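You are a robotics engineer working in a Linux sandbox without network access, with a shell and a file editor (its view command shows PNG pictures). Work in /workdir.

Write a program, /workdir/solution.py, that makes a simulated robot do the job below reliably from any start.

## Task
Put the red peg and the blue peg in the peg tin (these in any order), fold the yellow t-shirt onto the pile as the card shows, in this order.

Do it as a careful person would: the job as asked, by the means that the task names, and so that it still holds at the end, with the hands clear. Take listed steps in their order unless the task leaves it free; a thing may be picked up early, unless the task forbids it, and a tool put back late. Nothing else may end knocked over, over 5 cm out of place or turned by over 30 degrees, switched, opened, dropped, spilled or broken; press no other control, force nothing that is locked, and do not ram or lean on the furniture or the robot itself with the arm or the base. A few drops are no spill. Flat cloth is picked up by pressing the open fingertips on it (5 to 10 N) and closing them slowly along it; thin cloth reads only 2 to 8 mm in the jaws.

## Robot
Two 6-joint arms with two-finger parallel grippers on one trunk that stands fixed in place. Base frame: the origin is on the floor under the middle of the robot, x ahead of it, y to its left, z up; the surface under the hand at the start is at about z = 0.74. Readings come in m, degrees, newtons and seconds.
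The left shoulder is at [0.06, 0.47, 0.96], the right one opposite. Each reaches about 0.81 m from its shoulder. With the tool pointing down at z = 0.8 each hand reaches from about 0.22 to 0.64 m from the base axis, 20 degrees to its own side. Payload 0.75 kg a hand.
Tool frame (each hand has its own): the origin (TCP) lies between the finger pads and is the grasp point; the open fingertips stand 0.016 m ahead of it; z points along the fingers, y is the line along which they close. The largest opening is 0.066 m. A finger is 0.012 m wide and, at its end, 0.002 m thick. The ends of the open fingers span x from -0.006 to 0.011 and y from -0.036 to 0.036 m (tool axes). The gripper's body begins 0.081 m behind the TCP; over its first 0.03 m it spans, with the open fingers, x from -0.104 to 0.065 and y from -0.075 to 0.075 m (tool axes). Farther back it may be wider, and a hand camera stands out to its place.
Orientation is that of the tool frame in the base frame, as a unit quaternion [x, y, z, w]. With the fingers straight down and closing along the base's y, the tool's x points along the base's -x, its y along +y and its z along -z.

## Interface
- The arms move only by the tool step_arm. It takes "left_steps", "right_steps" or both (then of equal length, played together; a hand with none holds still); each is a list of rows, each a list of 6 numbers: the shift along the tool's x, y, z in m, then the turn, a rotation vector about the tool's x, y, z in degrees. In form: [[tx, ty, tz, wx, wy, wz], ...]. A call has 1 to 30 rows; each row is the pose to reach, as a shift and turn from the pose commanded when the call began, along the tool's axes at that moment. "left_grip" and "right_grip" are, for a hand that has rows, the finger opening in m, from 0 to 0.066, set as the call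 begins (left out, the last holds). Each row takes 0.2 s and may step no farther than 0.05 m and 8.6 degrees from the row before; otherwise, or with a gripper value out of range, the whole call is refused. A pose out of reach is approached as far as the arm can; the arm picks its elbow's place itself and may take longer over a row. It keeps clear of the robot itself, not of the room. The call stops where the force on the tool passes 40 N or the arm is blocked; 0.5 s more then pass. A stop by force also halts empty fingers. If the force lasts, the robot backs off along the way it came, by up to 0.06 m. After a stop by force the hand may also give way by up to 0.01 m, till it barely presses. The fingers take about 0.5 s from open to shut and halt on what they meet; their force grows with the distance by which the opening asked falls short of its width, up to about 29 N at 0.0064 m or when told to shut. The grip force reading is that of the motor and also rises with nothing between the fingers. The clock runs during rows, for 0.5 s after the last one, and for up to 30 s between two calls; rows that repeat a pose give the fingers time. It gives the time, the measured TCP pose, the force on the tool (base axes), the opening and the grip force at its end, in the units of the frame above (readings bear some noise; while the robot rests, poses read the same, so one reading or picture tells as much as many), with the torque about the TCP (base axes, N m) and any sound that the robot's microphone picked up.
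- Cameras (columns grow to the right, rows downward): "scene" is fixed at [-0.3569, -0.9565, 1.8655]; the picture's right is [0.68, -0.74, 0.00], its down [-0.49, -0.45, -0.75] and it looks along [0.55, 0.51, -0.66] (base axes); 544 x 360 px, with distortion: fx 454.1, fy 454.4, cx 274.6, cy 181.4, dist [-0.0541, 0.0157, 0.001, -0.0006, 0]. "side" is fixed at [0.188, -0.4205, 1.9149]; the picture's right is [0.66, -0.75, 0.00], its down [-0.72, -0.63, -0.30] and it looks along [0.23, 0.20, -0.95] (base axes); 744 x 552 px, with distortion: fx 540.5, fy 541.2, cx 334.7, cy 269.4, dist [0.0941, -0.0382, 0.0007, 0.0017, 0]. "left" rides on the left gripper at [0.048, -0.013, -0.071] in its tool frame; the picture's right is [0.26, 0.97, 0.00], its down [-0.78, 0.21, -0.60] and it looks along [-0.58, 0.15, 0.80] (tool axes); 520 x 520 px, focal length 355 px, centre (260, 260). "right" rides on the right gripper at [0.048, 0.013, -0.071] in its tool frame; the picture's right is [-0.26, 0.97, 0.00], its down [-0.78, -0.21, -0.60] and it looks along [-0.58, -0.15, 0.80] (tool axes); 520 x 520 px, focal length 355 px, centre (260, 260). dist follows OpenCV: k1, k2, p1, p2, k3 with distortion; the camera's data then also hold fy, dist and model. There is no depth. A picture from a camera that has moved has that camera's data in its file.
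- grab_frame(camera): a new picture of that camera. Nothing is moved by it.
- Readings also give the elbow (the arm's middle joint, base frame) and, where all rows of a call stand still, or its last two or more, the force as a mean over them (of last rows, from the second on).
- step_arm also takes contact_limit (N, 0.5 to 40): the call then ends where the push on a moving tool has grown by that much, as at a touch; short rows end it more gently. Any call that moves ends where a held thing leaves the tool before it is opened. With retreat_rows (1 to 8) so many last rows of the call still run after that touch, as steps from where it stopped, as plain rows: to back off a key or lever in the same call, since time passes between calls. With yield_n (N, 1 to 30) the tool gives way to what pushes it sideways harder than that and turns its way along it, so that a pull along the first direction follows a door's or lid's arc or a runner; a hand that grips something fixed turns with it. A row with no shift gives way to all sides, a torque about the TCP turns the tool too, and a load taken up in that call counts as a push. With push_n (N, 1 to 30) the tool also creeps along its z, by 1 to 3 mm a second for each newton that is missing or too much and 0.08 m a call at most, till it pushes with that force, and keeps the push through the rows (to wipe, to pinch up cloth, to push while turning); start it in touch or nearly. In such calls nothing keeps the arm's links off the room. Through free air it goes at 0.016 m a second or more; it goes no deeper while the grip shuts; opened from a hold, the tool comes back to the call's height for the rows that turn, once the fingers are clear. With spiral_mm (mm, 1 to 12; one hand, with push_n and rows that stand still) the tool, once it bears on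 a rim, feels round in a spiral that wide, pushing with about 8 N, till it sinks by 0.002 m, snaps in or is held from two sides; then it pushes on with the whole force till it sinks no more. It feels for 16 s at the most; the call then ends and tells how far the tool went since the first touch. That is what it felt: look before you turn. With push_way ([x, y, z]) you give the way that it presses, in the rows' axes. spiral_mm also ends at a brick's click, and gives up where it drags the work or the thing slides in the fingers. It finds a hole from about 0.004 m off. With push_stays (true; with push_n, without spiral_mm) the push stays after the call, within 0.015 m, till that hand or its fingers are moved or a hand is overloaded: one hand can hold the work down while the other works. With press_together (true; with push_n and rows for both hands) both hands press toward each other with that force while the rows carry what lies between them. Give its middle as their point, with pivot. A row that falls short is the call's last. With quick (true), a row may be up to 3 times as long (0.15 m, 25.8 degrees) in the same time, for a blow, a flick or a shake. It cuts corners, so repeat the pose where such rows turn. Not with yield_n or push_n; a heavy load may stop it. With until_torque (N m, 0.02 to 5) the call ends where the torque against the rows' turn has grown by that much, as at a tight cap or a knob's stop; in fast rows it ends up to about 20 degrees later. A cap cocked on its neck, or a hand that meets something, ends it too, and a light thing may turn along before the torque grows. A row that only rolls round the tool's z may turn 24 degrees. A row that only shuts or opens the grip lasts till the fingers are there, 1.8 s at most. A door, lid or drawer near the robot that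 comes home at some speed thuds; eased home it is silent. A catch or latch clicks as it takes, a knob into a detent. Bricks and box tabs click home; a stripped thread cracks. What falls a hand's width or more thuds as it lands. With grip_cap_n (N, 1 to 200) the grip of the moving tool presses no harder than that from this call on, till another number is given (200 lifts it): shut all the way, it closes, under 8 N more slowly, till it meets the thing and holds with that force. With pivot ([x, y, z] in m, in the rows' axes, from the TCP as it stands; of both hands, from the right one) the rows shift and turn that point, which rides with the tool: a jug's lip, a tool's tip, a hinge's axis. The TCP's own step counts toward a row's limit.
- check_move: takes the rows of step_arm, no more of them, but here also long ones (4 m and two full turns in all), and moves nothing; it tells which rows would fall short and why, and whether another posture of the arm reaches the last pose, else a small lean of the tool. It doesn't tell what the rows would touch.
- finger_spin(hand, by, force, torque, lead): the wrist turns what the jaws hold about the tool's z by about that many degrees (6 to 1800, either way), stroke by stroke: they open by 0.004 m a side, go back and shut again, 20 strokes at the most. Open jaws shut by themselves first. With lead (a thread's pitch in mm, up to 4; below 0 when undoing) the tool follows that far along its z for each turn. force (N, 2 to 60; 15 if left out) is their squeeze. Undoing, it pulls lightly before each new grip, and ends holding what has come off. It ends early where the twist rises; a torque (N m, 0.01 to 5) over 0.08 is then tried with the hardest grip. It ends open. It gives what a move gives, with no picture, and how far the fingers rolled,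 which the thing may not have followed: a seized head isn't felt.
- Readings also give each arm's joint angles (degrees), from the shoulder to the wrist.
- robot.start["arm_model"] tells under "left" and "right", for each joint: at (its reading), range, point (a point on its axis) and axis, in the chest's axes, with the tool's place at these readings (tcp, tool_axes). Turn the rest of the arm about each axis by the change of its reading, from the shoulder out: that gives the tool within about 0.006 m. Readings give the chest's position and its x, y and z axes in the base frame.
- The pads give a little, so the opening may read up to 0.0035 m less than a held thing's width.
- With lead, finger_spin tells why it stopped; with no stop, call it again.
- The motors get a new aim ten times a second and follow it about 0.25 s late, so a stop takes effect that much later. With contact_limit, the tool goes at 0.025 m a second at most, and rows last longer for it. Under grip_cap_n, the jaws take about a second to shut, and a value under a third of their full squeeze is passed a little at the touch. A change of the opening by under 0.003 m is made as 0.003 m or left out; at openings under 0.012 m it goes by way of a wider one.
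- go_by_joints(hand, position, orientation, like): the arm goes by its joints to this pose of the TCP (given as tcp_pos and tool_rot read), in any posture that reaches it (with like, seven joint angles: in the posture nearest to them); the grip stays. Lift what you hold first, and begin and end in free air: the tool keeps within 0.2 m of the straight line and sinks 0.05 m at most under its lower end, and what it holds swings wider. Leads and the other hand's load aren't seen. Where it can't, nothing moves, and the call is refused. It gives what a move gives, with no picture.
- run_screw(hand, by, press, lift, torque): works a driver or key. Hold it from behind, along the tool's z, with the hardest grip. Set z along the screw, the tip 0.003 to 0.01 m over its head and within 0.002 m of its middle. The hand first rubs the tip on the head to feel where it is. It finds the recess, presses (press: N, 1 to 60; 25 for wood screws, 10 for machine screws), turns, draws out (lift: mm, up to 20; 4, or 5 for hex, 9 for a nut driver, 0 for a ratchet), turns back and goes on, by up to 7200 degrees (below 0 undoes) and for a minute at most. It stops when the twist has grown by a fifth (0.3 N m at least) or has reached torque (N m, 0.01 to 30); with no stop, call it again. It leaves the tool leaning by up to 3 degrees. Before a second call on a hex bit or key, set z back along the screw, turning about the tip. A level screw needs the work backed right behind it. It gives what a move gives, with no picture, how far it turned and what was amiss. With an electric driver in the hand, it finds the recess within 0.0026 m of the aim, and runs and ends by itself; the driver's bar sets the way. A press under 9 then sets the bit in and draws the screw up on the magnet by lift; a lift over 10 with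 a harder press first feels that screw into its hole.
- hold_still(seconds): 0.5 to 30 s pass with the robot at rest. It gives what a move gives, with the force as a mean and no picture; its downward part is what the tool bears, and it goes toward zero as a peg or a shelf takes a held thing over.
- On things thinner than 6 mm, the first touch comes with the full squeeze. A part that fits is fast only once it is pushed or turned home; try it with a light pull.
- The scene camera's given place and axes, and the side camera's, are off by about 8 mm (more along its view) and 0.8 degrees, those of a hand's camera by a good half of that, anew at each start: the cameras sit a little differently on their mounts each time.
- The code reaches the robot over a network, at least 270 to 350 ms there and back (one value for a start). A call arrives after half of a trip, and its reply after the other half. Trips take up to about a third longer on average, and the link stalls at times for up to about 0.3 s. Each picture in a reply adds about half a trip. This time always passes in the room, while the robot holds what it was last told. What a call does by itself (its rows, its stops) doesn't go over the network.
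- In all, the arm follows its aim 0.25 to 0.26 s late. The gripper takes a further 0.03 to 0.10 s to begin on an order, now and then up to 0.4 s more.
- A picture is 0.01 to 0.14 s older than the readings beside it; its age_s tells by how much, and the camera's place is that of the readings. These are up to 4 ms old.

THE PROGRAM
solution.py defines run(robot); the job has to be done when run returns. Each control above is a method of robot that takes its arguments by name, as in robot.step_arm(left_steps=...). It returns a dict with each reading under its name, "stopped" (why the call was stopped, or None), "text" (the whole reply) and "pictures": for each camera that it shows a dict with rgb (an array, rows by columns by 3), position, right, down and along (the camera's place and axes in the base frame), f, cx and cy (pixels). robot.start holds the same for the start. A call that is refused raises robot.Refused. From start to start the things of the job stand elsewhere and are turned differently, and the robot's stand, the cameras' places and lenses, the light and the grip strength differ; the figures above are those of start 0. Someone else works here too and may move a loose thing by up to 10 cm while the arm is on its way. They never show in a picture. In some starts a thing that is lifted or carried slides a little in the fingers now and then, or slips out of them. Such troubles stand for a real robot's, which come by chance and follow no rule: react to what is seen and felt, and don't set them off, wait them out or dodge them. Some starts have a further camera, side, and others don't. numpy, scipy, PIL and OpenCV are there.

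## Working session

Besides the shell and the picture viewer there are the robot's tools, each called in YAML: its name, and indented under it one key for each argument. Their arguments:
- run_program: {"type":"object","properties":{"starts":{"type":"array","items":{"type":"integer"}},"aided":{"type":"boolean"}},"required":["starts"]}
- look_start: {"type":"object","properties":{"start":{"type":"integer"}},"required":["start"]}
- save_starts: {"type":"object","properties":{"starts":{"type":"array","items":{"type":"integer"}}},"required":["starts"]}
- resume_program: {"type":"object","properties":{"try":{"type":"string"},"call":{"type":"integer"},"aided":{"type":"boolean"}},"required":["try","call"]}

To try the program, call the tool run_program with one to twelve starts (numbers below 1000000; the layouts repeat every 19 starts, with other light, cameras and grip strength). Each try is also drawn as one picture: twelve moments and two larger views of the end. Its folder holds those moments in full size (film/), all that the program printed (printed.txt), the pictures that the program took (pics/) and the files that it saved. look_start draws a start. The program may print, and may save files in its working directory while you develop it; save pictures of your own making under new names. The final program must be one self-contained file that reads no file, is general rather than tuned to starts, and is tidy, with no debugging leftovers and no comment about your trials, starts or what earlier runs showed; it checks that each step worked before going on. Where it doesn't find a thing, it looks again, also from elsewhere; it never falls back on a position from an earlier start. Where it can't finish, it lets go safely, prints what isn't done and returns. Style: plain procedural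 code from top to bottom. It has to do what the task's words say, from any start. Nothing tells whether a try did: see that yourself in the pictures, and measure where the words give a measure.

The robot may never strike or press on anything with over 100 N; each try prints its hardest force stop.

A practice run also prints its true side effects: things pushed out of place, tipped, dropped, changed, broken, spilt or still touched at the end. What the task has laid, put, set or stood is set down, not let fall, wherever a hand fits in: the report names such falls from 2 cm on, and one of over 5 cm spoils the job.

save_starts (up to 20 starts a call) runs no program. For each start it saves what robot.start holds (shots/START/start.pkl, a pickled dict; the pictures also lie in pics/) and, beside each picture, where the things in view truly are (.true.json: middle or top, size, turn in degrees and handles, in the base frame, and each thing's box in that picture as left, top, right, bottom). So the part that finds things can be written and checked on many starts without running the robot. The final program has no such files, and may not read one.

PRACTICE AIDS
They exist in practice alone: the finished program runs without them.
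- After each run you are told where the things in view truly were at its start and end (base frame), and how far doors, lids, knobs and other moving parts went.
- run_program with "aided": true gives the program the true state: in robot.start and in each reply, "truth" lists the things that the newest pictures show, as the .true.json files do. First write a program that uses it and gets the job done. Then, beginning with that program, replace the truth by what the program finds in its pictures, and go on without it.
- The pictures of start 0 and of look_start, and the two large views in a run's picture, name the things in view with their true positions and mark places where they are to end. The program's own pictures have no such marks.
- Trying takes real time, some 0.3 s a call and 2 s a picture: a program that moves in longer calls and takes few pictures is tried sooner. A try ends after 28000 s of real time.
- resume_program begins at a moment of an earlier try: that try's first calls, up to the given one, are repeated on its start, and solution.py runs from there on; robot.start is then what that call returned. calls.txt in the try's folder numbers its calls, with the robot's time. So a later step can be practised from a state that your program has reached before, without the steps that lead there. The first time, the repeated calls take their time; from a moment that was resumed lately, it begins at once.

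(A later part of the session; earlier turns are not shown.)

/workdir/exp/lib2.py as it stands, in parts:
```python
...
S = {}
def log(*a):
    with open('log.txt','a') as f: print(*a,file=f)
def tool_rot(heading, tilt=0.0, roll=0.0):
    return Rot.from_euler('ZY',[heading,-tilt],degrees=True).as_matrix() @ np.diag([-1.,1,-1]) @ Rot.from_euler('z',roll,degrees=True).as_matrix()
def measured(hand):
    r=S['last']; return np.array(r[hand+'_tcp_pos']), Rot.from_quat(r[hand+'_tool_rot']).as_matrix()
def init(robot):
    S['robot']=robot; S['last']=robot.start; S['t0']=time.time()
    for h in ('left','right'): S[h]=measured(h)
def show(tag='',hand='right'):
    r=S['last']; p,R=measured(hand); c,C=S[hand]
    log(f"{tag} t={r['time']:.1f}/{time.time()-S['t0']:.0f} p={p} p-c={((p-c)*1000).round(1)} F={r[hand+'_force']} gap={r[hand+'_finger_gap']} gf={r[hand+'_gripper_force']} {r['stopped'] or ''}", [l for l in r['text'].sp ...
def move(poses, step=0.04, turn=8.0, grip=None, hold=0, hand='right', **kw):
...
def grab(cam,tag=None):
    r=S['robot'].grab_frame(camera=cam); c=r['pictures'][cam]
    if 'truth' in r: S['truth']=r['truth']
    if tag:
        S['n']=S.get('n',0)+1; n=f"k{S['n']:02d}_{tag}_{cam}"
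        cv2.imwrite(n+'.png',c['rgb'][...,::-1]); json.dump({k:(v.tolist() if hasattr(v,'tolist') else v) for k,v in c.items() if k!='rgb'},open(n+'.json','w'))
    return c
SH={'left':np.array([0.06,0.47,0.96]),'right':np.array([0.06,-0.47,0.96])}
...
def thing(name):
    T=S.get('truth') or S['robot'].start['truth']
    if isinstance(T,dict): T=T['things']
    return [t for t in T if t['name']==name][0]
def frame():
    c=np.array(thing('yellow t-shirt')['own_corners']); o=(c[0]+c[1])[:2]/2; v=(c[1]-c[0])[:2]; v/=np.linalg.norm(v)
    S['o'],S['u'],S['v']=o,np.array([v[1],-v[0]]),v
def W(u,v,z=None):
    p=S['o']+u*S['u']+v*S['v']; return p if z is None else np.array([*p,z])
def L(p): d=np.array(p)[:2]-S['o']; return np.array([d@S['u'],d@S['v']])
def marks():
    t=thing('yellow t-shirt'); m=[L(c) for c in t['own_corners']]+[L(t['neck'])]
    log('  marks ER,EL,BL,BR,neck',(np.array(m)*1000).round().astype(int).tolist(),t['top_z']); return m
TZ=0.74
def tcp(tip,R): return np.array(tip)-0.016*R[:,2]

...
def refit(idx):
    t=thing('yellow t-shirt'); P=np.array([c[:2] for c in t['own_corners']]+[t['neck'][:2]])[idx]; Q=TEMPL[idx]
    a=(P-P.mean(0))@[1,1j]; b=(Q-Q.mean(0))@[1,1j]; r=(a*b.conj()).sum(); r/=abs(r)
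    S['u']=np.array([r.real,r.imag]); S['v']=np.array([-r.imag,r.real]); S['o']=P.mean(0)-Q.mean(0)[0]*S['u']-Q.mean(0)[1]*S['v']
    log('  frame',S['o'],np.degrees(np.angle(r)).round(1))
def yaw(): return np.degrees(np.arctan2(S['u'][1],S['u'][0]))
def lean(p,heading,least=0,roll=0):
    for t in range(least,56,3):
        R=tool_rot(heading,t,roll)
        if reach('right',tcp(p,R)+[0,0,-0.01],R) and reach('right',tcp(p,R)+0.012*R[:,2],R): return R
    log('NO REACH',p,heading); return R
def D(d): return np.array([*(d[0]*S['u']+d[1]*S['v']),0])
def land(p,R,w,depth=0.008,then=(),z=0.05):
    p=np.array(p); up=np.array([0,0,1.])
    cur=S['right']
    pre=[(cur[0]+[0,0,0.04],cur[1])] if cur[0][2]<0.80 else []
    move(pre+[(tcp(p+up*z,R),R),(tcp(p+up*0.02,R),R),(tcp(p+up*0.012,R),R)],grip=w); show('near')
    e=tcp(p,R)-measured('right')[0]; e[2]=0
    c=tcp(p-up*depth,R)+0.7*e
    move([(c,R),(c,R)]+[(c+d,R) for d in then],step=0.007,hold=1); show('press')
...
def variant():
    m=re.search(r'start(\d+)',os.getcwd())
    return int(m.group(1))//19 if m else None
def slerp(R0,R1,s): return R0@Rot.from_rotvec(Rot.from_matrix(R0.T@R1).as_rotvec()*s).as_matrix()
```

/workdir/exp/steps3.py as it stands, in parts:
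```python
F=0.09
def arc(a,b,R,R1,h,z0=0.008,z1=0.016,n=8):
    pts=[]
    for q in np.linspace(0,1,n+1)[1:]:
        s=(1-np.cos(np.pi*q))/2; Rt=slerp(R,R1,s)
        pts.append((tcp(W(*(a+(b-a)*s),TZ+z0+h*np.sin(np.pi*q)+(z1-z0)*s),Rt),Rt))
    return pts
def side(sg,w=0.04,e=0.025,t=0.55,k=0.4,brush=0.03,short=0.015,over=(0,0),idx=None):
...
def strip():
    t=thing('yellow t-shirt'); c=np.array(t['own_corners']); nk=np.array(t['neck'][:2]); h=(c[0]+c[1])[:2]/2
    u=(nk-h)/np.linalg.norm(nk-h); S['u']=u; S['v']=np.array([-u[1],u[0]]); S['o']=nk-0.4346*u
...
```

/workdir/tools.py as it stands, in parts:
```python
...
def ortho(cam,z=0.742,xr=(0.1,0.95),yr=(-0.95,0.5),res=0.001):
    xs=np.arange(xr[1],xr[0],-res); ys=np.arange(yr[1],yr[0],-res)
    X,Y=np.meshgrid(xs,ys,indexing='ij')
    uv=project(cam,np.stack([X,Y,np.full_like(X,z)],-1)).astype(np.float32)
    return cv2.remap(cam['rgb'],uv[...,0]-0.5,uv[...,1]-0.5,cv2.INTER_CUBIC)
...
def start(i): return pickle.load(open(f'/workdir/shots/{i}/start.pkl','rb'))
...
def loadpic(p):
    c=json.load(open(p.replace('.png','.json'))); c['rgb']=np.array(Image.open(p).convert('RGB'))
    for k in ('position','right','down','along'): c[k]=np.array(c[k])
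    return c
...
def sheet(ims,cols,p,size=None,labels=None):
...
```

```bash
cd /workdir; cat tools.py; cat show.py; tail -n 80 solution.py; ls runs; ls shots/0 shots/0/pics
```

```text
import numpy as np, cv2, pickle, json, glob
from PIL import Image
def project(cam, P):
    P=np.asarray(P,float)
    d=P-np.asarray(cam['position'])
    x=d@np.asarray(cam['right']); y=d@np.asarray(cam['down']); z=d@np.asarray(cam['along'])
    z=np.where(z<1e-3,1e-3,z)
    x=x/z;y=y/z
    if 'dist' in cam:
        k1,k2,p1,p2,k3=cam['dist']
        r2=np.minimum(x*x+y*y,2.0)
        s=1+k1*r2+k2*r2*r2+k3*r2**3
        x,y=x*s+2*p1*x*y+p2*(r2+2*x*x), y*s+p1*(r2+2*y*y)+2*p2*x*y
    return np.stack([cam['cx']+cam['f']*x, cam['cy']+cam.get('fy',cam['f'])*y],-1)
def ortho(cam,z=0.742,xr=(0.1,0.95),yr=(-0.95,0.5),res=0.001):
    xs=np.arange(xr[1],xr[0],-res); ys=np.arange(yr[1],yr[0],-res)
    X,Y=np.meshgrid(xs,ys,indexing='ij')
    uv=project(cam,np.stack([X,Y,np.full_like(X,z)],-1)).astype(np.float32)
    return cv2.remap(cam['rgb'],uv[...,0]-0.5,uv[...,1]-0.5,cv2.INTER_CUBIC)
def grid(im,xr=(0.1,0.95),yr=(-0.95,0.5),res=0.001,step=0.1):
    im=im.copy()
    for x in np.arange(np.ceil(xr[0]/step)*step,xr[1],step):
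        r=int(round((xr[1]-x)/res)); 
        for y in np.arange(np.ceil(yr[0]/step)*step,yr[1],step):
            c=int(round((yr[1]-y)/res)); cv2.drawMarker(im,(c,r),(0,0,255),cv2.MARKER_CROSS,7,1)
        cv2.putText(im,f'{x:.2f}',(2,r),0,0.4,(0,255,255))
    for y in np.arange(np.ceil(yr[0]/step)*step,yr[1],step):
        c=int(round((yr[1]-y)/res)); cv2.putText(im,f'{y:.2f}',(c-15,12),0,0.4,(0,255,255))
    return im
def start(i): return pickle.load(open(f'/workdir/shots/{i}/start.pkl','rb'))
def truth(i):
    T={}
    for f in glob.glob(f'/workdir/shots/{i}/pics/*.true.json'):
        for t in json.load(open(f))['things']: T[t['name']]=t
    return T
def loadpic(p):
    c=json.load(open(p.replace('.png','.json'))); c['rgb']=np.array(Image.open(p).convert('RGB'))
    for k in ('position','right','down','along'): c[k]=np.array(c[k])
    return c
def save(im,p): Image.fromarray(im).save(p)
def sheet(ims,cols,p,size=None,labels=None):
    if size: ims=[cv2.resize(i,(int(i.shape[1]*size/i.shape[0]),size),interpolation=cv2.INTER_AREA) for i in ims]
    h=max(i.shape[0] for i in ims); w=max(i.shape[1] for i in ims)
    rows=(len(ims)+cols-1)//cols
    W=np.zeros((rows*h,cols*w,3),np.uint8)
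    for k,i in enumerate(ims):
        i=i.copy()
        if labels: cv2.putText(i,str(labels[k]),(4,16),0,0.55,(0,255,0),2)
        W[(k//cols)*h:(k//cols)*h+i.shape[0],(k%cols)*w:(k%cols)*w+i.shape[1]]=i
    save(W,p)
import sys
from tools import *
def runs(n): return sorted(glob.glob(f'/workdir/runs/{int(n):03d}_start*'),key=lambda d:int(d.split('start')[1]))
if __name__=='__main__':
    n,pat,cols,res=sys.argv[1],sys.argv[2],int(sys.argv[3]),float(sys.argv[4])
    xr=(0.14,0.70); yr=(-0.60,0.0)
    if len(sys.argv)>5: xr=tuple(map(float,sys.argv[5:7])); yr=tuple(map(float,sys.argv[7:9]))
    ims=[];lab=[]
    for d in runs(n):
        for f in sorted(glob.glob(d+f'/k*{pat}.png')):
            c=loadpic(f)
            ims.append(ortho(c,xr=xr,yr=yr,res=res) if res<1 else cv2.resize(c['rgb'],(int(res),int(res*c['rgb'].shape[0]/c['rgb'].shape[1])),interpolation=cv2.INTER_AREA)); lab.append(f"{int(d.split('start')[1])//19}:{f.split('/')[-1][4:].split('_')[0]}")
    sheet(ims,cols,'/workdir/v/a.png',labels=lab)
        if reach('right',tcp(p,R)+[0,0,-0.01],R) and reach('right',tcp(p,R)+0.012*R[:,2],R): return R
    log('NO REACH',p,heading); return R
def D(d): return np.array([*(d[0]*S['u']+d[1]*S['v']),0])
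def land(p,R,w,depth=0.008,then=(),z=0.05):
    p=np.array(p); up=np.array([0,0,1.])
    cur=S['right']
    pre=[(cur[0]+[0,0,0.04],cur[1])] if cur[0][2]<0.80 else []
    move(pre+[(tcp(p+up*z,R),R),(tcp(p+up*0.02,R),R),(tcp(p+up*0.012,R),R)],grip=w); show('near')
    e=tcp(p,R)-measured('right')[0]; e[2]=0
    c=tcp(p-up*depth,R)+0.7*e
    move([(c,R),(c,R)]+[(c+d,R) for d in then],step=0.007,hold=1); show('press')
def park(tag,look=False):
    p,R=S['right']
    move([(p+[0,0,0.06],R),((0.25,-0.78,0.98),tool_rot(-40))],step=0.048,turn=8.5); show('park')
    grab('side',tag); return marks()
def variant():
    m=re.search(r'start(\d+)',os.getcwd())
    return int(m.group(1))//19 if m else None
def slerp(R0,R1,s): return R0@Rot.from_rotvec(Rot.from_matrix(R0.T@R1).as_rotvec()*s).as_matrix()
F=0.09
def arc(a,b,R,R1,h,z0=0.008,z1=0.016,n=8):
    pts=[]
    for q in np.linspace(0,1,n+1)[1:]:
        s=(1-np.cos(np.pi*q))/2; Rt=slerp(R,R1,s)
        pts.append((tcp(W(*(a+(b-a)*s),TZ+z0+h*np.sin(np.pi*q)+(z1-z0)*s),Rt),Rt))
    return pts
def side(sg,w=0.04,e=0.025,t=0.55,k=0.4,brush=0.03,short=0.015,over=(0,0),idx=None):
    C=np.array([0.255,0.205*sg]); B=np.array([0.3465,0.2523*sg]); al=(B-C)/np.linalg.norm(B-C); n=np.array([al[1]*sg,-al[0]*sg])
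    inner=C+(B-C)*t+n*e; hd=sg*27.3; g=inner.copy()
    if idx is not None: g=g+idx-B
    mid=g-n*w/2; R=lean(W(*mid,TZ),hd+yaw())
    land(W(*mid,TZ),R,w,then=[D(n)*w/2]); move([],hold=3,grip=0.0); show('pinch')
    d=abs(inner[1])-F; b=np.array([inner[0],sg*(F-d+short)]); o=b+[over[0],-sg*over[1]]
    R1=lean(W(*(b+[over[0],0]),TZ+0.02),-hd+yaw())
    pts=arc(g,o,R,R1,k*d,z1=0.024)
    if over[1]>0: pts+=arc(o,b+[0,sg*0.02],R1,R1,0.015,z0=0.024,z1=0.03,n=3)
    pts+=[(tcp(W(*b,TZ+0.017),R1),R1)]
    move(pts,step=0.02); show('carried')
    move([(S['right'][0],R1),(S['right'][0]+D([0,-sg*brush])+[0,0,0.004],R1)],step=0.01,grip=0.02); show('open')
def corner(sg,w=0.04,e=0.025):
    inner=np.array([0.025,sg*(0.166-e)]); n=np.array([0,-sg]); R=tool_rot(yaw(),-8)
    land(W(*(inner-n*w/2),TZ),R,w,then=[D(n)*w/2]); move([],hold=3,grip=0.0); show('pinch')
    b=np.array([0.03,sg*(2*F-abs(inner[1]))])
    move(arc(inner,b,R,R,0.025,n=6),step=0.02)
    move([(S['right'][0],R),(S['right'][0]+D([0,-sg*0.03])+[0,0,0.004],R)],step=0.01,grip=0.02); show('open')
def strip():
    t=thing('yellow t-shirt'); c=np.array(t['own_corners']); nk=np.array(t['neck'][:2]); h=(c[0]+c[1])[:2]/2
    u=(nk-h)/np.linalg.norm(nk-h); S['u']=u; S['v']=np.array([-u[1],u[0]]); S['o']=nk-0.4346*u
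def hemup(k=0.5,w=0.04,e=0.025,end=0.395):
    inner=np.array([e,0]); R=tool_rot(yaw(),0,-90)
    land(W(e-w/2,0,TZ),R,w,then=[D([w/2,0])]); move([],hold=3,grip=0.0); show('pinch'); grab('right','hempinch')
    b=np.array([end,0]); R1=lean(W(*b,TZ+0.03),yaw(),roll=-90)
    move(arc(inner,b,R,R1,k*0.19,z1=0.03,n=10),step=0.022); show('carried'); grab('side','hemheld')
    move([(S['right'][0],R1),(S['right'][0]+D([0.025,0])+[0,0,0.008],R1)],step=0.01,grip=0.02); show('open')
def turn(fold,pile,w=0.05,e=0.03,tilt=40,far=0.2):
    R=tool_rot(yaw(),0,-90)
    land(W(fold+e-w/2,0,TZ),R,w,depth=0.006,then=[D([w/2,0])*0.5]); move([],hold=3,grip=0.0); show('pinch'); grab('right','foldpinch')
    a=fold+e-w/4; Ru=lean(W(a+0.05,0,TZ+0.24),yaw(),roll=-90)
    move([(tcp(W(a+0.01,0,TZ+0.04),R),R),(tcp(W(a+0.06,0,TZ+0.15),Ru),Ru),(tcp(W(a+0.05,0,TZ+0.27),Ru),Ru)],step=0.02); show('lifted'); grab('scene','hang')
    c=np.array(pile[:2]); hd=pile[2]; d=np.array([np.cos(np.radians(hd)),np.sin(np.radians(hd))])
    P=lambda s,z: np.array([*(c+d*s),z])
    m=np.array([0.45,-0.47,TZ+0.30]); y0=yaw()
    move([(m,tool_rot(y0+45,0,0)),(m,tool_rot(hd-45,0,0)),(m+[0.02,-0.03,0],tool_rot(hd,0,90))],step=0.025,turn=7); show('spun'); grab('scene','spun')
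    R=tool_rot(hd,tilt,90); top=0.782
    move([(tcp(P(far,top+0.25),R),R),(tcp(P(far,top+0.19),R),R),(tcp(P(far-0.09,top+0.18),R),R)],step=0.02); grab('scene','lay')
    move([(tcp(P(-0.02,top+0.06),R),R),(tcp(P(-0.07,top+0.025),R),R),(tcp(P(-0.095,top+0.018),R),R)],step=0.015); show('laid'); grab('side','laid')
    move([(S['right'][0],R),(tcp(P(-0.14,top+0.022),R),R)],step=0.01,grip=0.022); show('open')
def away(tag):
    p,R=S['right']
    move([(p+[0,0,0.08],R),((0.33,-0.25,1.0),tool_rot(0))],step=0.048,turn=8.5); grab('side',tag); grab('scene',tag); marks()
def run(robot):
    init(robot); V=variant(); frame(); m=marks()
    P=[dict(over=(0.02,0)),dict(over=(0.035,0)),dict(over=(0,0.05)),dict(over=(0.02,0.04)),{},dict(over=(0.035,0.03),t=0.75),dict(over=(0.05,0),k=0.3),dict(over=(0.02,0.07))][V]
    for sg in (-1,1):
        idx=None
        if V==4: corner(sg); idx=park('e')[2 if sg>0 else 3]
        side(sg,idx=idx,**P); park('a')
        if sg<0: refit([1,2,4])
    strip(); marks(); hemup(k=[0.3,0.5,0.7,0.5][V%4]); park('h')
    turn(0.205,(0.379,-0.637,-3),tilt=[40,20][V%2]); away('z')
002_start9
003_start0
003_start19
003_start2
003_start38
004_start57
005_start0
005_start114
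005_start133
005_start152
005_start171
005_start19
005_start190
005_start209
005_start38
005_start57
005_start76
005_start95
006_start116
006_start135
006_start2
006_start21
006_start40
006_start59
006_start78
006_start97
007_start116
007_start135
007_start2
007_start21
007_start40
007_start59
007_start78
007_start97
shots/0:
pics
start.pkl

shots/0/pics:
000_left.json
000_left.png
000_left.true.json
000_right.json
000_right.png
000_right.true.json
000_scene.json
000_scene.png
000_scene.true.json
000_side.json
000_side.png
000_side.true.json
```

View /workdir/start0/pics/000_scene.png

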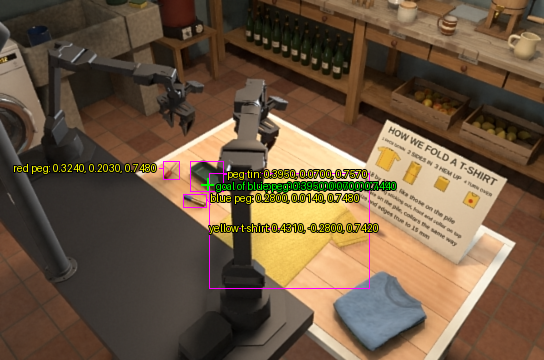

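```bash
cd /workdir; ls runs/007_start2 runs/007_start2/film; cat runs/007_start2/log.txt; cat runs/007_start2/calls.txt | cut -c1-150 | tail -40; cat shots/0/pics/000_side.true.json | head -c 4000
```

```text
runs/007_start2:
calls.txt
film
film.png
k01_a_side.json
k01_a_side.png
k02_a_side.json
k02_a_side.png
k03_hempinch_right.json
k03_hempinch_right.png
k04_hemheld_side.json
k04_hemheld_side.png
k05_h_side.json
k05_h_side.png
k06_foldpinch_right.json
k06_foldpinch_right.png
k07_hang_scene.json
k07_hang_scene.png
k08_spun_scene.json
k08_spun_scene.png
k09_lay_scene.json
k09_lay_scene.png
k10_laid_side.json
k10_laid_side.png
k11_z_side.json
k11_z_side.png
k12_z_scene.json
k12_z_scene.png
log.txt
pics
printed.txt
solution.py

runs/007_start2/film:
00_0s.png
01_12s.png
02_19s.png
03_34s.png
04_46s.png
05_62s.png
06_67s.png
07_74s.png
08_83s.png
09_93s.png
10_99s.png
11_101s.png
  marks ER,EL,BL,BR,neck [[0, -166], [0, 166], [347, 252], [346, -253], [435, -1]] 0.748
near t=3.1/2 p=[ 0.5665 -0.4503  0.7683] p-c=[-2.9  1.3  0.3] F=[-10.3, -0.1, 3.3] gap=0.0401 gf=0.1  
press t=5.6/10 p=[ 0.5841 -0.4405  0.7573] p-c=[ 4.4 -6.2  9.3] F=[-11.0, -2.3, 10.7] gap=0.0398 gf=0.1  
pinch t=7.6/19 p=[ 0.5846 -0.4316  0.7578] p-c=[4.9 2.7 9.8] F=[-7.2, -0.8, 9.4] gap=0.0037 gf=31.1  
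carried t=12.3/45 p=[ 0.5653 -0.2138  0.7621] p-c=[ -0.3  -2.7 -10.9] F=[17.2, 8.2, -2.4] gap=0.0037 gf=30.7  
open t=14.4/58 p=[ 0.5632 -0.1815  0.7783] p-c=[-0.8 -0.4  1.3] F=[-15.6, -8.4, 1.2] gap=0.0197 gf=0.1  
park t=18.7/62 p=[ 0.2493 -0.7746  0.9724] p-c=[-0.7  5.4 -7.6] F=[-4.5, 7.9, -2.0] gap=0.0197 gf=0.0  
  marks ER,EL,BL,BR,neck [[18, -58], [1, 158], [346, 251], [343, 50], [431, 2]] 0.765
  frame [ 0.2509 -0.2479] 3.8
near t=25.0/68 p=[ 0.5348 -0.0051  0.7668] p-c=[-1.7 -0.   0.5] F=[-10.8, -11.1, 3.5] gap=0.0394 gf=0.0  
press t=27.4/79 p=[ 0.5412 -0.0004  0.7613] p-c=[-6.8 21.7 15. ] F=[7.0, 10.7, 9.5] gap=0.0391 gf=0.1  
pinch t=29.3/91 p=[ 0.5528 -0.0133  0.7611] p-c=[ 4.8  8.8 14.8] F=[9.4, 9.2, 9.6] gap=0.0031 gf=30.7  
carried t=34.0/116 p=[ 0.5689 -0.2421  0.7669] p-c=[ 1.  -1.6 -6.1] F=[16.2, 6.8, -0.3] gap=0.0031 gf=31.8  
open t=36.5/133 p=[ 0.5658 -0.2654  0.7649] p-c=[ -4.1   5.1 -12.1] F=[15.8, 8.3, 0.3] gap=0.0201 gf=0.7  
park t=40.4/145 p=[ 0.2501 -0.7763  0.9733] p-c=[ 0.1  3.7 -6.7] F=[-3.6, 6.6, -2.1] gap=0.0201 gf=0.1  
  marks ER,EL,BL,BR,neck [[18, -40], [23, 81], [350, -68], [347, -21], [431, -21]] 0.781
  marks ER,EL,BL,BR,neck [[26, -60], [18, 60], [359, -54], [352, -9], [435, 0]] 0.781
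near t=45.7/150 p=[ 0.2535 -0.2277  0.7702] p-c=[ 0.9 -1.8  2.2] F=[-2.5, -2.2, 3.3] gap=0.0401 gf=0.1  
press t=48.2/162 p=[ 0.2719 -0.2164  0.7579] p-c=[-0.1  8.9  9.9] F=[-8.8, -5.2, 21.7] gap=0.0394 gf=0.0  
pinch t=50.1/172 p=[ 0.2801 -0.2191  0.7581] p-c=[ 8.1  6.2 10.1] F=[-1.5, -2.6, 18.7] gap=0.0024 gf=30.9  
carried t=56.5/208 p=[ 0.6377 -0.2363  0.7829] p-c=[-2.2  2.3 -2.9] F=[8.4, 3.9, 1.1] gap=0.002 gf=30.4  
STOP t=60.0/230 p=[ 0.6458 -0.2365  0.7895] p-c=[-19.1   2.9  -4.3] F=[-4.7, -2.8, 1.7] gap=0.0201 gf=0.1  ['right hand out of reach, approached as far as the arm can: row 3 (row 3: joint 2 at its end (1 is at the shoulder); short by 0.01 m and 0.0 degrees)']
open t=60.0/230 p=[ 0.6458 -0.2365  0.7895] p-c=[0. 0. 0.] F=[-4.7, -2.8, 1.7] gap=0.0201 gf=0.1  ['right hand out of reach, approached as far as the arm can: row 3 (row 3: joint 2 at its end (1 is at the shoulder); short by 0.01 m and 0.0 degrees)']
STOP t=61.3/232 p=[ 0.6459 -0.2369  0.8349] p-c=[ 395.9  543.1 -145.1] F=[-4.5, -2.4, 1.4] gap=0.0201 gf=0.1  ['right hand out of reach, approached as far as the arm can: row 2 (row 2: joint 2 at its end (1 is at the shoulder); short by 0.013 m and 0.0 degrees)']
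park t=61.3/232 p=[ 0.6459 -0.2369  0.8349] p-c=[0. 0. 0.] F=[-4.5, -2.4, 1.4] gap=0.0201 gf=0.1  ['right hand out of reach, approached as far as the arm can: row 2 (row 2: joint 2 at its end (1 is at the shoulder); short by 0.013 m and 0.0 degrees)']
  marks ER,EL,BL,BR,neck [[313, -16], [326, 23], [364, -55], [353, -9], [436, -1]] 0.796
near t=64.4/238 p=[ 0.4596 -0.233   0.7736] p-c=[ 2.1 -0.4  5.6] F=[1.0, 0.8, 2.9] gap=0.0503 gf=0.0  
press t=66.7/253 p=[ 0.4682 -0.2306  0.76  ] p-c=[-0.4  2.2 10. ] F=[-9.7, -4.2, 12.2] gap=0.0496 gf=0.1  
pinch t=68.8/268 p=[ 0.4719 -0.2339  0.76  ] p-c=[ 3.3 -1.1 10. ] F=[-4.8, -3.0, 10.5] gap=0.0034 gf=31.3  
lifted t=73.8/300 p=[ 0.5203 -0.2381  1.0148] p-c=[  0.3  -3.4 -11.2] F=[-3.9, -2.1, -5.6] gap=0.0034 gf=30.8  
spun t=82.4/349 p=[ 0.4648 -0.5009  1.0386] p-c=[-5.2 -0.9 -1.4] F=[-10.1, 0.5, -4.3] gap=0.0034 gf=30.5  
laid t=92.6/429 p=[ 0.2774 -0.6319  0.812 ] p-c=[ 3.5 -0.4 -0.3] F=[3.1, -1.1, 2.5] gap=0.0034 gf=31.0  
STOP t=95.5/447 p=[ 0.247  -0.6275  0.8114] p-c=[18.1  1.6 -4.9] F=[-3.3, 4.2, 3.2] gap=0.0224 gf=0.1 stopped in row 6 (right hand): the arm was blocked (arm near the robot's body); the commanded pose is now the measured one 
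open t=95.5/447 p=[ 0.247  -0.6275  0.8114] p-c=[0. 0. 0.] F=[-3.3, 4.2, 3.2] gap=0.0224 gf=0.1 stopped in row 6 (right hand): the arm was blocked (arm near the robot's body); the commanded pose is now the measured one 
  marks ER,EL,BL,BR,neck [[238, -320], [262, -466], [310, -477], [266, -398], [269, -394]] 0.837
1 3.1 s step_arm
2 5.6 s step_arm
3 7.6 s step_arm
4 12.3 s step_arm
5 14.4 s step_arm
6 18.7 s step_arm
7 19.1 s grab_frame
8 25.0 s step_arm
9 27.4 s step_arm
10 29.3 s step_arm
11 34.0 s step_arm
12 36.5 s step_arm
13 40.4 s step_arm
14 40.8 s grab_frame
15 45.7 s step_arm
16 48.2 s step_arm
17 50.1 s step_arm
18 50.5 s grab_frame
19 56.5 s step_arm
20 56.9 s grab_frame
21 60.0 s step_arm
22 61.3 s step_arm
23 61.7 s grab_frame
24 64.4 s step_arm
25 66.7 s step_arm
26 68.8 s step_arm
27 69.2 s grab_frame
28 73.8 s step_arm
29 74.2 s grab_frame
30 81.3 s step_arm
31 82.4 s step_arm
32 82.8 s grab_frame
33 87.3 s step_arm
34 87.7 s grab_frame
35 92.6 s step_arm
36 93.0 s grab_frame
37 95.5 s step_arm
38 99.2 s step_arm
39 99.6 s grab_frame
40 100.2 s grab_frame
{"time_s": 0.0, "things": [{"name": "red peg", "centre": [0.324, 0.203, 0.748], "size": [0.09, 0.016, 0.016], "yaw": -159.0, "tilt": 0, "foot_top_z": [0.74, 0.756], "box": [161, 194, 180, 224]}, {"name": "wash tin", "top": [0.395, 0.07, 0.744], "size": [0.134, 0.064], "yaw": -90.0}, {"name": "blue peg", "centre": [0.28, 0.014, 0.748], "size": [0.09, 0.016, 0.016], "yaw": 105.0, "tilt": 0, "foot_top_z": [0.74, 0.756], "box": [199, 259, 236, 282]}, {"name": "yellow t-shirt", "centre": [0.431, -0.28, 0.742], "corners": [[0.191, -0.126, 0.742], [0.209, -0.458, 0.742], [0.559, -0.526, 0.743], [0.533, -0.022, 0.743]], "top_z": 0.748, "own_corners": [[0.209, -0.458, 0.742], [0.191, -0.126, 0.742], [0.533, -0.022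, 0.743], [0.559, -0.526, 0.743]], "lies_open": 1.0, "neck": [0.634, -0.269, 0.742], "box": [235, 201, 488, 441]}, {"name": "peg tin", "centre": [0.395, 0.07, 0.757], "size": [0.14, 0.07, 0.035], "yaw": -90.0, "tilt": 0, "foot_top_z": [0.74, 0.775], "box": [202, 187, 266, 246]}]}
```

```bash
cd /workdir; python show.py 7 '_h_side' 4 0.0012 0.2 0.75 -0.5 0.0; cp v/a.png v/b.png; python show.py 7 '_z_side' 4 0.0012 0.15 0.7 -0.9 -0.4
```

```text
(no output)
```

View /workdir/v/b.png

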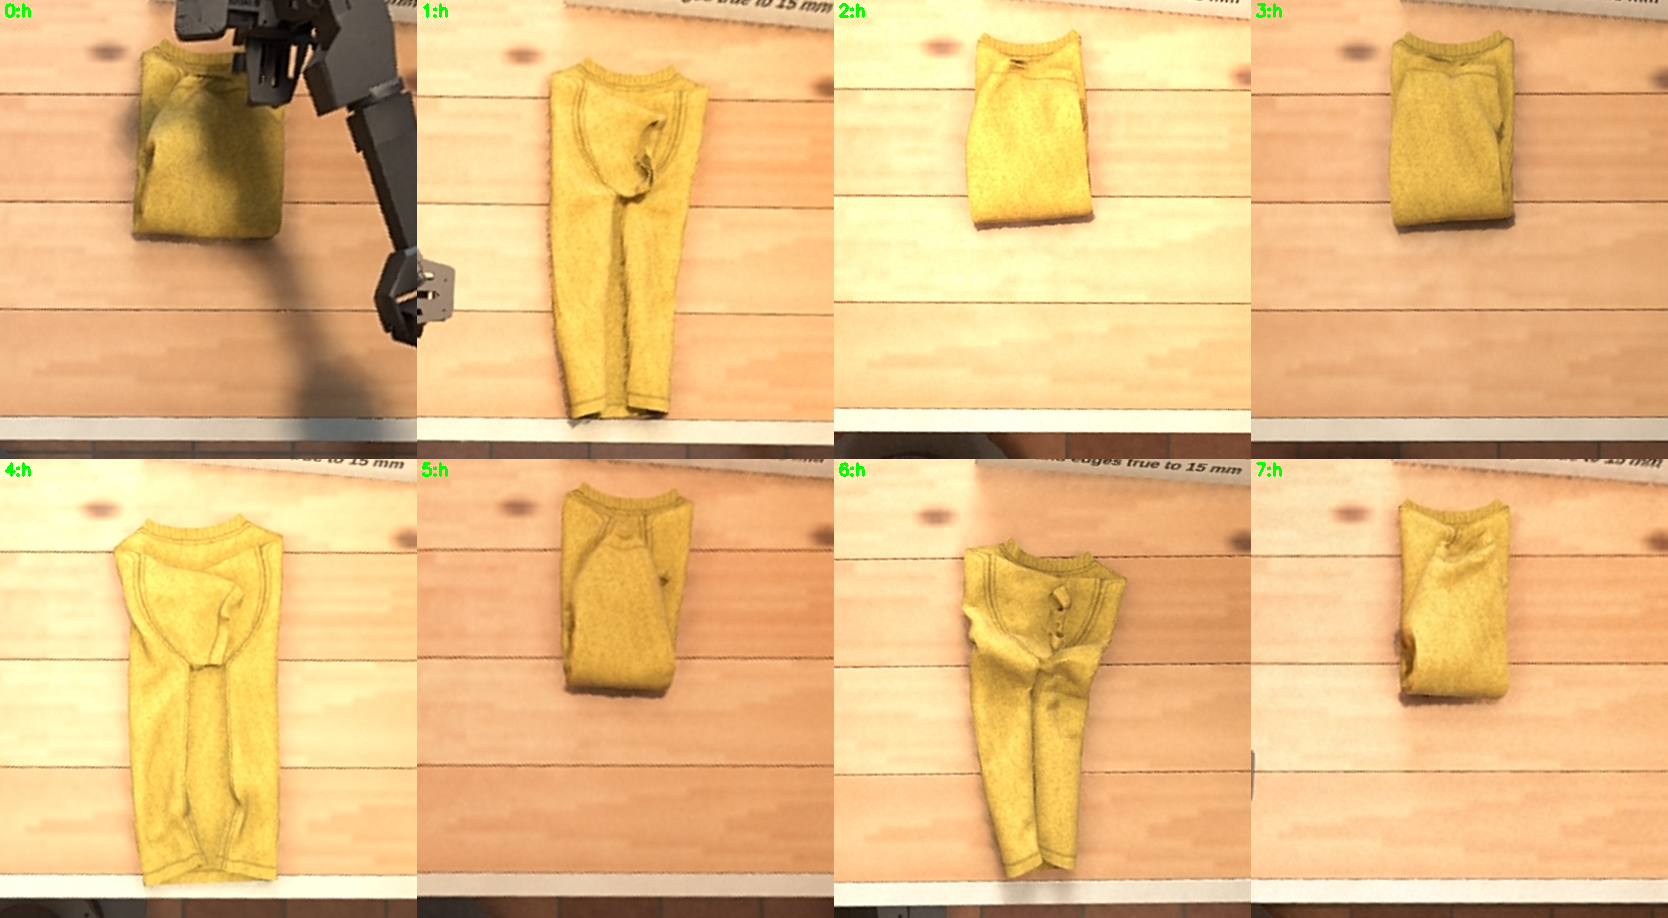

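View /workdir/v/a.png

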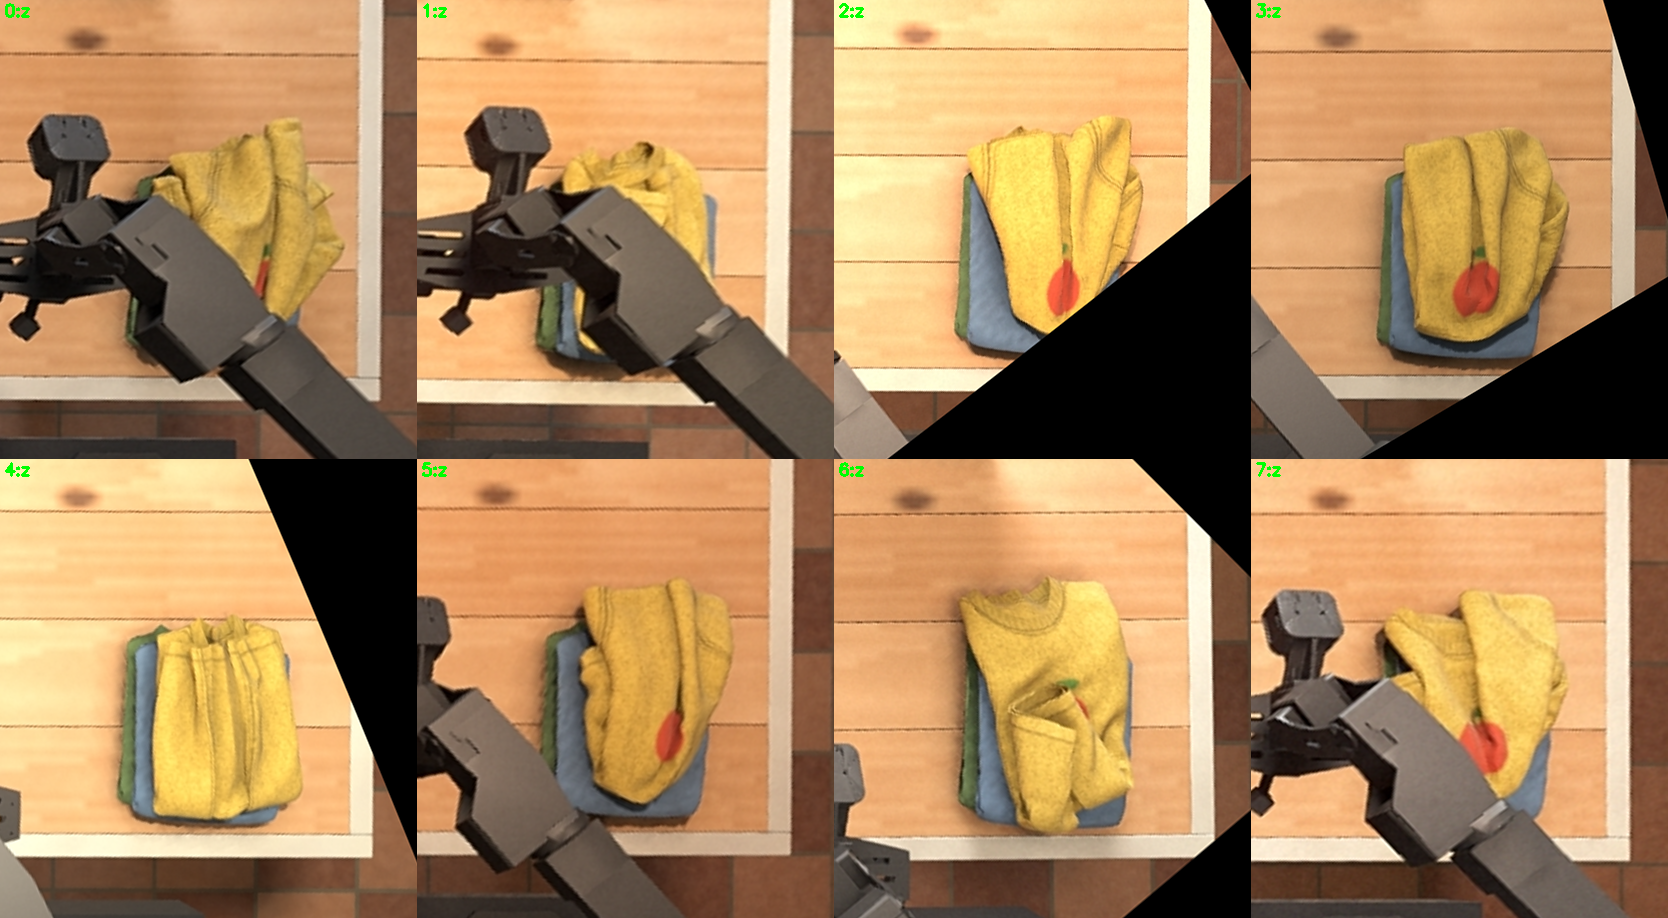

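```bash
cd /workdir
cat > exp/steps4.py <<'E'
def project(cam,P):
    d=np.asarray(P,float)-cam['position']; z=np.maximum(d@cam['along'],1e-3); x=d@cam['right']/z; y=d@cam['down']/z
    if 'dist' in cam:
        k1,k2,p1,p2,k3=cam['dist']; r2=np.minimum(x*x+y*y,2.0); s=1+k1*r2+k2*r2*r2+k3*r2**3
        x,y=x*s+2*p1*x*y+p2*(r2+2*x*x), y*s+p1*(r2+2*y*y)+2*p2*x*y
    return np.stack([cam['cx']+cam['f']*x,cam['cy']+cam.get('fy',cam['f'])*y],-1)
def ypoints(c,z,near):
    X,Y=np.meshgrid(np.arange(0.12,0.85,0.002),np.arange(-0.95,0.2,0.002),indexing='ij')
    uv=project(c,np.stack([X,Y,np.full_like(X,z)],-1)).astype(np.float32)
    im=cv2.remap(c['rgb'],uv[...,0]-0.5,uv[...,1]-0.5,cv2.INTER_LINEAR).astype(float)+1
    r,g,b=im[...,0],im[...,1],im[...,2]
    m=((g-b)/(r+g+b)>0.185)&(g/r>0.72)&(g/r<1.05)&(r>50)
    m=cv2.morphologyEx(m.astype(np.uint8),cv2.MORPH_CLOSE,np.ones((3,3))); m=cv2.morphologyEx(m,cv2.MORPH_OPEN,np.ones((5,5)))
    n,lab,st,_=cv2.connectedComponentsWithStats(m); k=1+np.argmax(st[1:,4])
    return np.stack([X[lab==k],Y[lab==k]],-1)
def calib():
    P=ypoints(S['robot'].start['pictures']['side'],0.744,None); Q=(P-S['o'])@np.array([S['u'],S['v']]).T
    lo=Q[(Q[:,0]>0.03)&(Q[:,0]<0.2)]
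    du=np.percentile(Q[abs(Q[:,1])<0.12,0],0.3); dv=np.percentile(lo[:,1],99.7)-0.166
    S['off']=du*S['u']+dv*S['v']; log('  side offset',S['off'])
def packet(tag,z=0.755):
    P=ypoints(grab('side',tag),z,None)-S['off']; best=None
    for a in np.radians(yaw()+np.arange(-25,25.1,0.5)):
        A=np.array([[np.cos(a),np.sin(a)],[-np.sin(a),np.cos(a)]]); Q=P@A.T; lo,hi=np.percentile(Q,[0.5,99.5],axis=0)
        if best is None or np.prod(hi-lo)<best[0]: best=(np.prod(hi-lo),A,lo,hi)
    _,A,lo,hi=best; S['u'],S['v']=A; S['o']=((lo+hi)/2)@A; S['size']=hi-lo
    log('  packet',S['o'],round(yaw(),1),S['size'],'fill',round(len(P)*4e-6/best[0],3),'top',thing('yellow t-shirt')['top_z'])
def clear():
    p,R=S['right']
    q=p+[0,0,0.05]; q[:2]-=0.02*(q[:2]-SH['right'][:2])/np.linalg.norm(q[:2]-SH['right'][:2])
    move([(q,R),((0.27,-0.75,0.98),tool_rot(-20))],step=0.049,turn=8.5)
def hemup(k=0.5,w=0.04,e=0.025,end=0.40):
    inner=np.array([e,0]); R=tool_rot(yaw(),-12,-90)
    land(W(e-w/2,0,TZ+0.004),R,w,then=[D([w/2,0])]); move([],hold=1,grip=0.0); show('pinch')
    b=np.array([end,0]); R1=lean(W(end+0.025,0,TZ+0.03),yaw(),roll=-90)
    move(arc(inner,b,R,R1,k*0.19,z1=0.03,n=10),step=0.035); show('carried')
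    move([(S['right'][0],R1),(S['right'][0]+D([0.025,0])+[0,0,0.008],R1)],step=0.01,grip=0.02); show('open')
def slide(to,hd,z=0.006,at=(0,0),roll=0):
    a=W(*at); R=lean(np.array([*a,TZ+z]),yaw(),roll=roll); c,s=np.cos(np.radians(hd)),np.sin(np.radians(hd))
    b=np.array(to)+[c*at[0]-s*at[1],s*at[0]+c*at[1]]; R1=Rot.from_euler('z',hd-yaw(),degrees=True).as_matrix()@R
    move([(tcp([*a,TZ+0.08],R),R),(tcp([*a,TZ+0.04],R),R)],grip=0.066)
    move([(tcp([*a,TZ+z],R),R)],step=0.012); show('slide press')
    move([(tcp([*b,TZ+z],R1),R1)],step=0.02,hold=1); show('slid')
def sidetool(a):
    return Rot.from_rotvec(np.radians(a)*D([1,0])).as_matrix()@tool_rot(yaw())
def edgepinch(E,n,R,w=0.066,out=0.012,depth=0.007,follow=1.0):
    y=R[:,1]*np.sign(-R[:,1]@n); cs=-y@n
    def at(g,s,dz): return tcp(E-n*out+n*s+[0,0,dz]-y*g/2,R)
    move([(at(w,0,0.07),R),(at(w,0,0.035),R)],grip=w); show('near')
    e=at(w,0,0)-measured('right')[0]; e[2]=0; e*=0.7
    move([(at(w,0,-depth)+e,R)],step=0.012,hold=1); show('press')
    for g in (w*0.66,w*0.36):
        move([(at(g,(w-g)*cs*follow,-depth)+e,R)],step=0.02,grip=g); show('closing')
    move([(at(0.008,(w-0.008)*cs*follow,-depth)+e,R)],step=0.02,grip=0.0,hold=2); show('pinch')
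    return (w-0.008)*cs*follow-out
def rollover(pile,a0=-20,a1=30,w=0.066,h=0.10,follow=1.0,over=0.085,pics=True):
    hw=S['size'][1]/2; R=sidetool(a0)
    e=edgepinch(W(0,hw,TZ),D([0,-1]),R,w=w,follow=follow)
    if pics: grab('right','pinch')
    v0=hw-e; vm=-hw-(2*hw-e)*0.75; vp=L(pile[:2])[1]; pts=[]; R1=sidetool(a1)
    for q in np.linspace(0,1,9)[1:]:
        s=(1-np.cos(np.pi*q*0.75))/(1-np.cos(np.pi*0.75)); Rt=slerp(R,R1,q)
        z=h*np.sin(np.pi*q*0.75) if q<0.67 else h+(over-h)*(q-0.67)/0.33
        pts.append((tcp(W(0,v0+(vm-v0)*s,TZ+0.005+z),Rt),Rt))
    move(pts[:4],step=0.025)
    if pics: grab('scene','up')
    move(pts[4:],step=0.025); show('rolled')
    if pics: grab('scene','rolled'); grab('side','rolled')
    up=L(pile[:2])[0]; end=vp-hw+e
    move([(tcp(W(up/2,vp+0.05,TZ+over),R1),R1),(tcp(W(up,vp-0.02,TZ+over-0.008),R1),R1),(tcp(W(up,end,TZ+0.042+0.018),R1),R1)],step=0.02); show('dragged')
    if pics: grab('scene','dragged')
    p=S['right'][0]
    move([(p,R1),(p+D([0,-e-0.015])+[0,0,0.01],R1)],step=0.012,grip=0.035); show('open')
def away(tag):
    p,R=S['right']
    move([(p+[0,0,0.08],R),((0.30,-0.2,1.0),tool_rot(0))],step=0.049,turn=8.5); grab('side',tag); grab('scene',tag); marks()
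def collardown(k=0.4,w=0.05,e=0.035,end=0.03):
    a=np.array([0.4346-e,0]); R=lean(W(0.4346-e+w/2,0,TZ),yaw(),roll=-90)
    land(W(0.4346-e+w/2,0,TZ+w/2*abs(R[2,1])*0.5),R,w,then=[D([-w/2,0])*0.6]); move([],hold=2,grip=0.0); show('pinch')
    b=np.array([end+e,0]); R1=tool_rot(yaw(),-15,-90)
    move(arc(a,b,R,R1,k*0.19,z1=0.03,n=10),step=0.03); show('carried')
    move([(S['right'][0],R1),(S['right'][0]+D([-0.04,0])+[0,0,0.008],R1)],step=0.01,grip=0.025); show('open')
E
cat exp/lib2.py exp/steps3.py exp/steps4.py > solution.py; cat >> solution.py <<'E'
def run(robot):
    init(robot); V=variant(); frame(); calib()
    for sg in (-1,1):
        side(sg,over=(0.012,0),short=0.02)
        if sg<0: grab('side'); refit([1,2,4])
    clear(); grab('side','a'); strip(); marks(); pile=(0.379,-0.637,-3)
    if V>=10:
        collardown(k=[0.35,0.7][V-10]); clear(); packet('h'); return
    hemup(); clear(); packet('h')
    slide((pile[0]+0.02,pile[1]+0.38),pile[2],z=[0.004,0.010][V%2]); clear(); packet('s')
    P=[dict(),dict(h=0.06),dict(h=0.15),dict(a0=0,a1=0),dict(a0=-35,a1=42),dict(a0=-35,a1=42,h=0.15),dict(w=0.045),dict(w=0.045,h=0.15,a1=42),dict(follow=0.5),dict(h=0.13,over=0.11,a1=42)][V]
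    rollover(pile,**P); away('z')
E
python - <<'E'
import sys; sys.path.insert(0,'/workdir')
import solution as s, tools, numpy as np
for i in (2,5,7):
    st=tools.start(i); P=s.ypoints(st['pictures']['side'],0.744,None); print(len(P)*4e-6,P.min(0),P.max(0))
E
```

```text
0.127948 [ 0.248 -0.434] [0.696 0.02 ]
0.070244 [ 0.196 -0.45 ] [ 0.534 -0.154]
0.0969 [ 0.278 -0.476] [ 0.69 -0.06]
```

```bash
cd /workdir; python - <<'E'
from tools import *
ims=[]
fs=[f'shots/{i}/pics/000_side.png' for i in (2,5,7)]+[f'runs/007_start{i}/k05_h_side.png' for i in (40,59,97)]
for f in fs:
    c=loadpic(f); im=ortho(c,xr=(0.12,0.85),yr=(-0.7,0.2),res=0.003); F=im.astype(float)+1; r,g,b=F[...,0],F[...,1],F[...,2]
    m=((g-b)/(r+g+b)>0.185)&(g/r>0.72)&(g/r<1.05)&(r>50)
    ims.append(np.vstack([im,np.dstack([m*255]*3).astype(np.uint8)]))
sheet(ims,6,'v/a.png')
E
```

```text
(no output)
```

View /workdir/v/a.png

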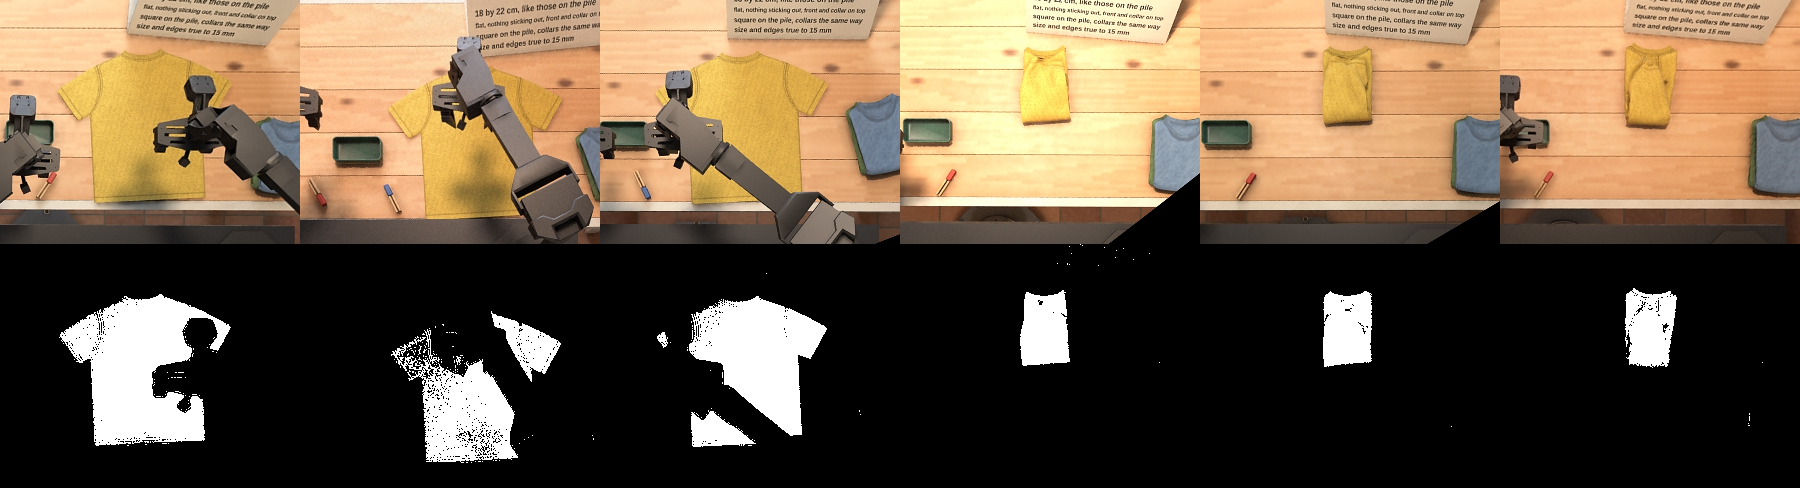

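```bash
cd /workdir; python - <<'E'
import re
for f in ('exp/steps4.py','solution.py'):
    s=open(f).read()
    s=s.replace("m=((g-b)/(r+g+b)>0.185)&(g/r>0.72)&(g/r<1.05)&(r>50)","m=((g-b)/r>0.41)&(g/r<1.05)&(r>50)")
    s=s.replace("P=ypoints(S['robot'].start['pictures']['side'],0.744,None); Q=","move([((0.27,-0.75,0.98),tool_rot(-20))],step=0.049); P=ypoints(grab('side'),0.744,None); Q=")
    open(f,'w').write(s)
E
python - <<'E'
import sys; sys.path.insert(0,'/workdir')
import solution as s, tools, numpy as np
for i in (2,5,7):
    st=tools.start(i); P=s.ypoints(st['pictures']['side'],0.744,None); print(len(P)*4e-6,P.min(0),P.max(0))
for i in (40,59,97):
    P=s.ypoints(tools.loadpic(f'/workdir/runs/007_start{i}/k05_h_side.png'),0.755,None); print(len(P)*4e-6,P.min(0),P.max(0))
E
```

```text
0.12792 [ 0.248 -0.428] [0.696 0.018]
0.068268 [ 0.196 -0.452] [ 0.502 -0.156]
0.096636 [ 0.278 -0.476] [ 0.69 -0.06]
0.027663999999999998 [ 0.486 -0.304] [ 0.704 -0.16 ]
0.028724 [ 0.48  -0.312] [ 0.7  -0.17]
0.027752 [ 0.48 -0.32] [ 0.706 -0.176]
```

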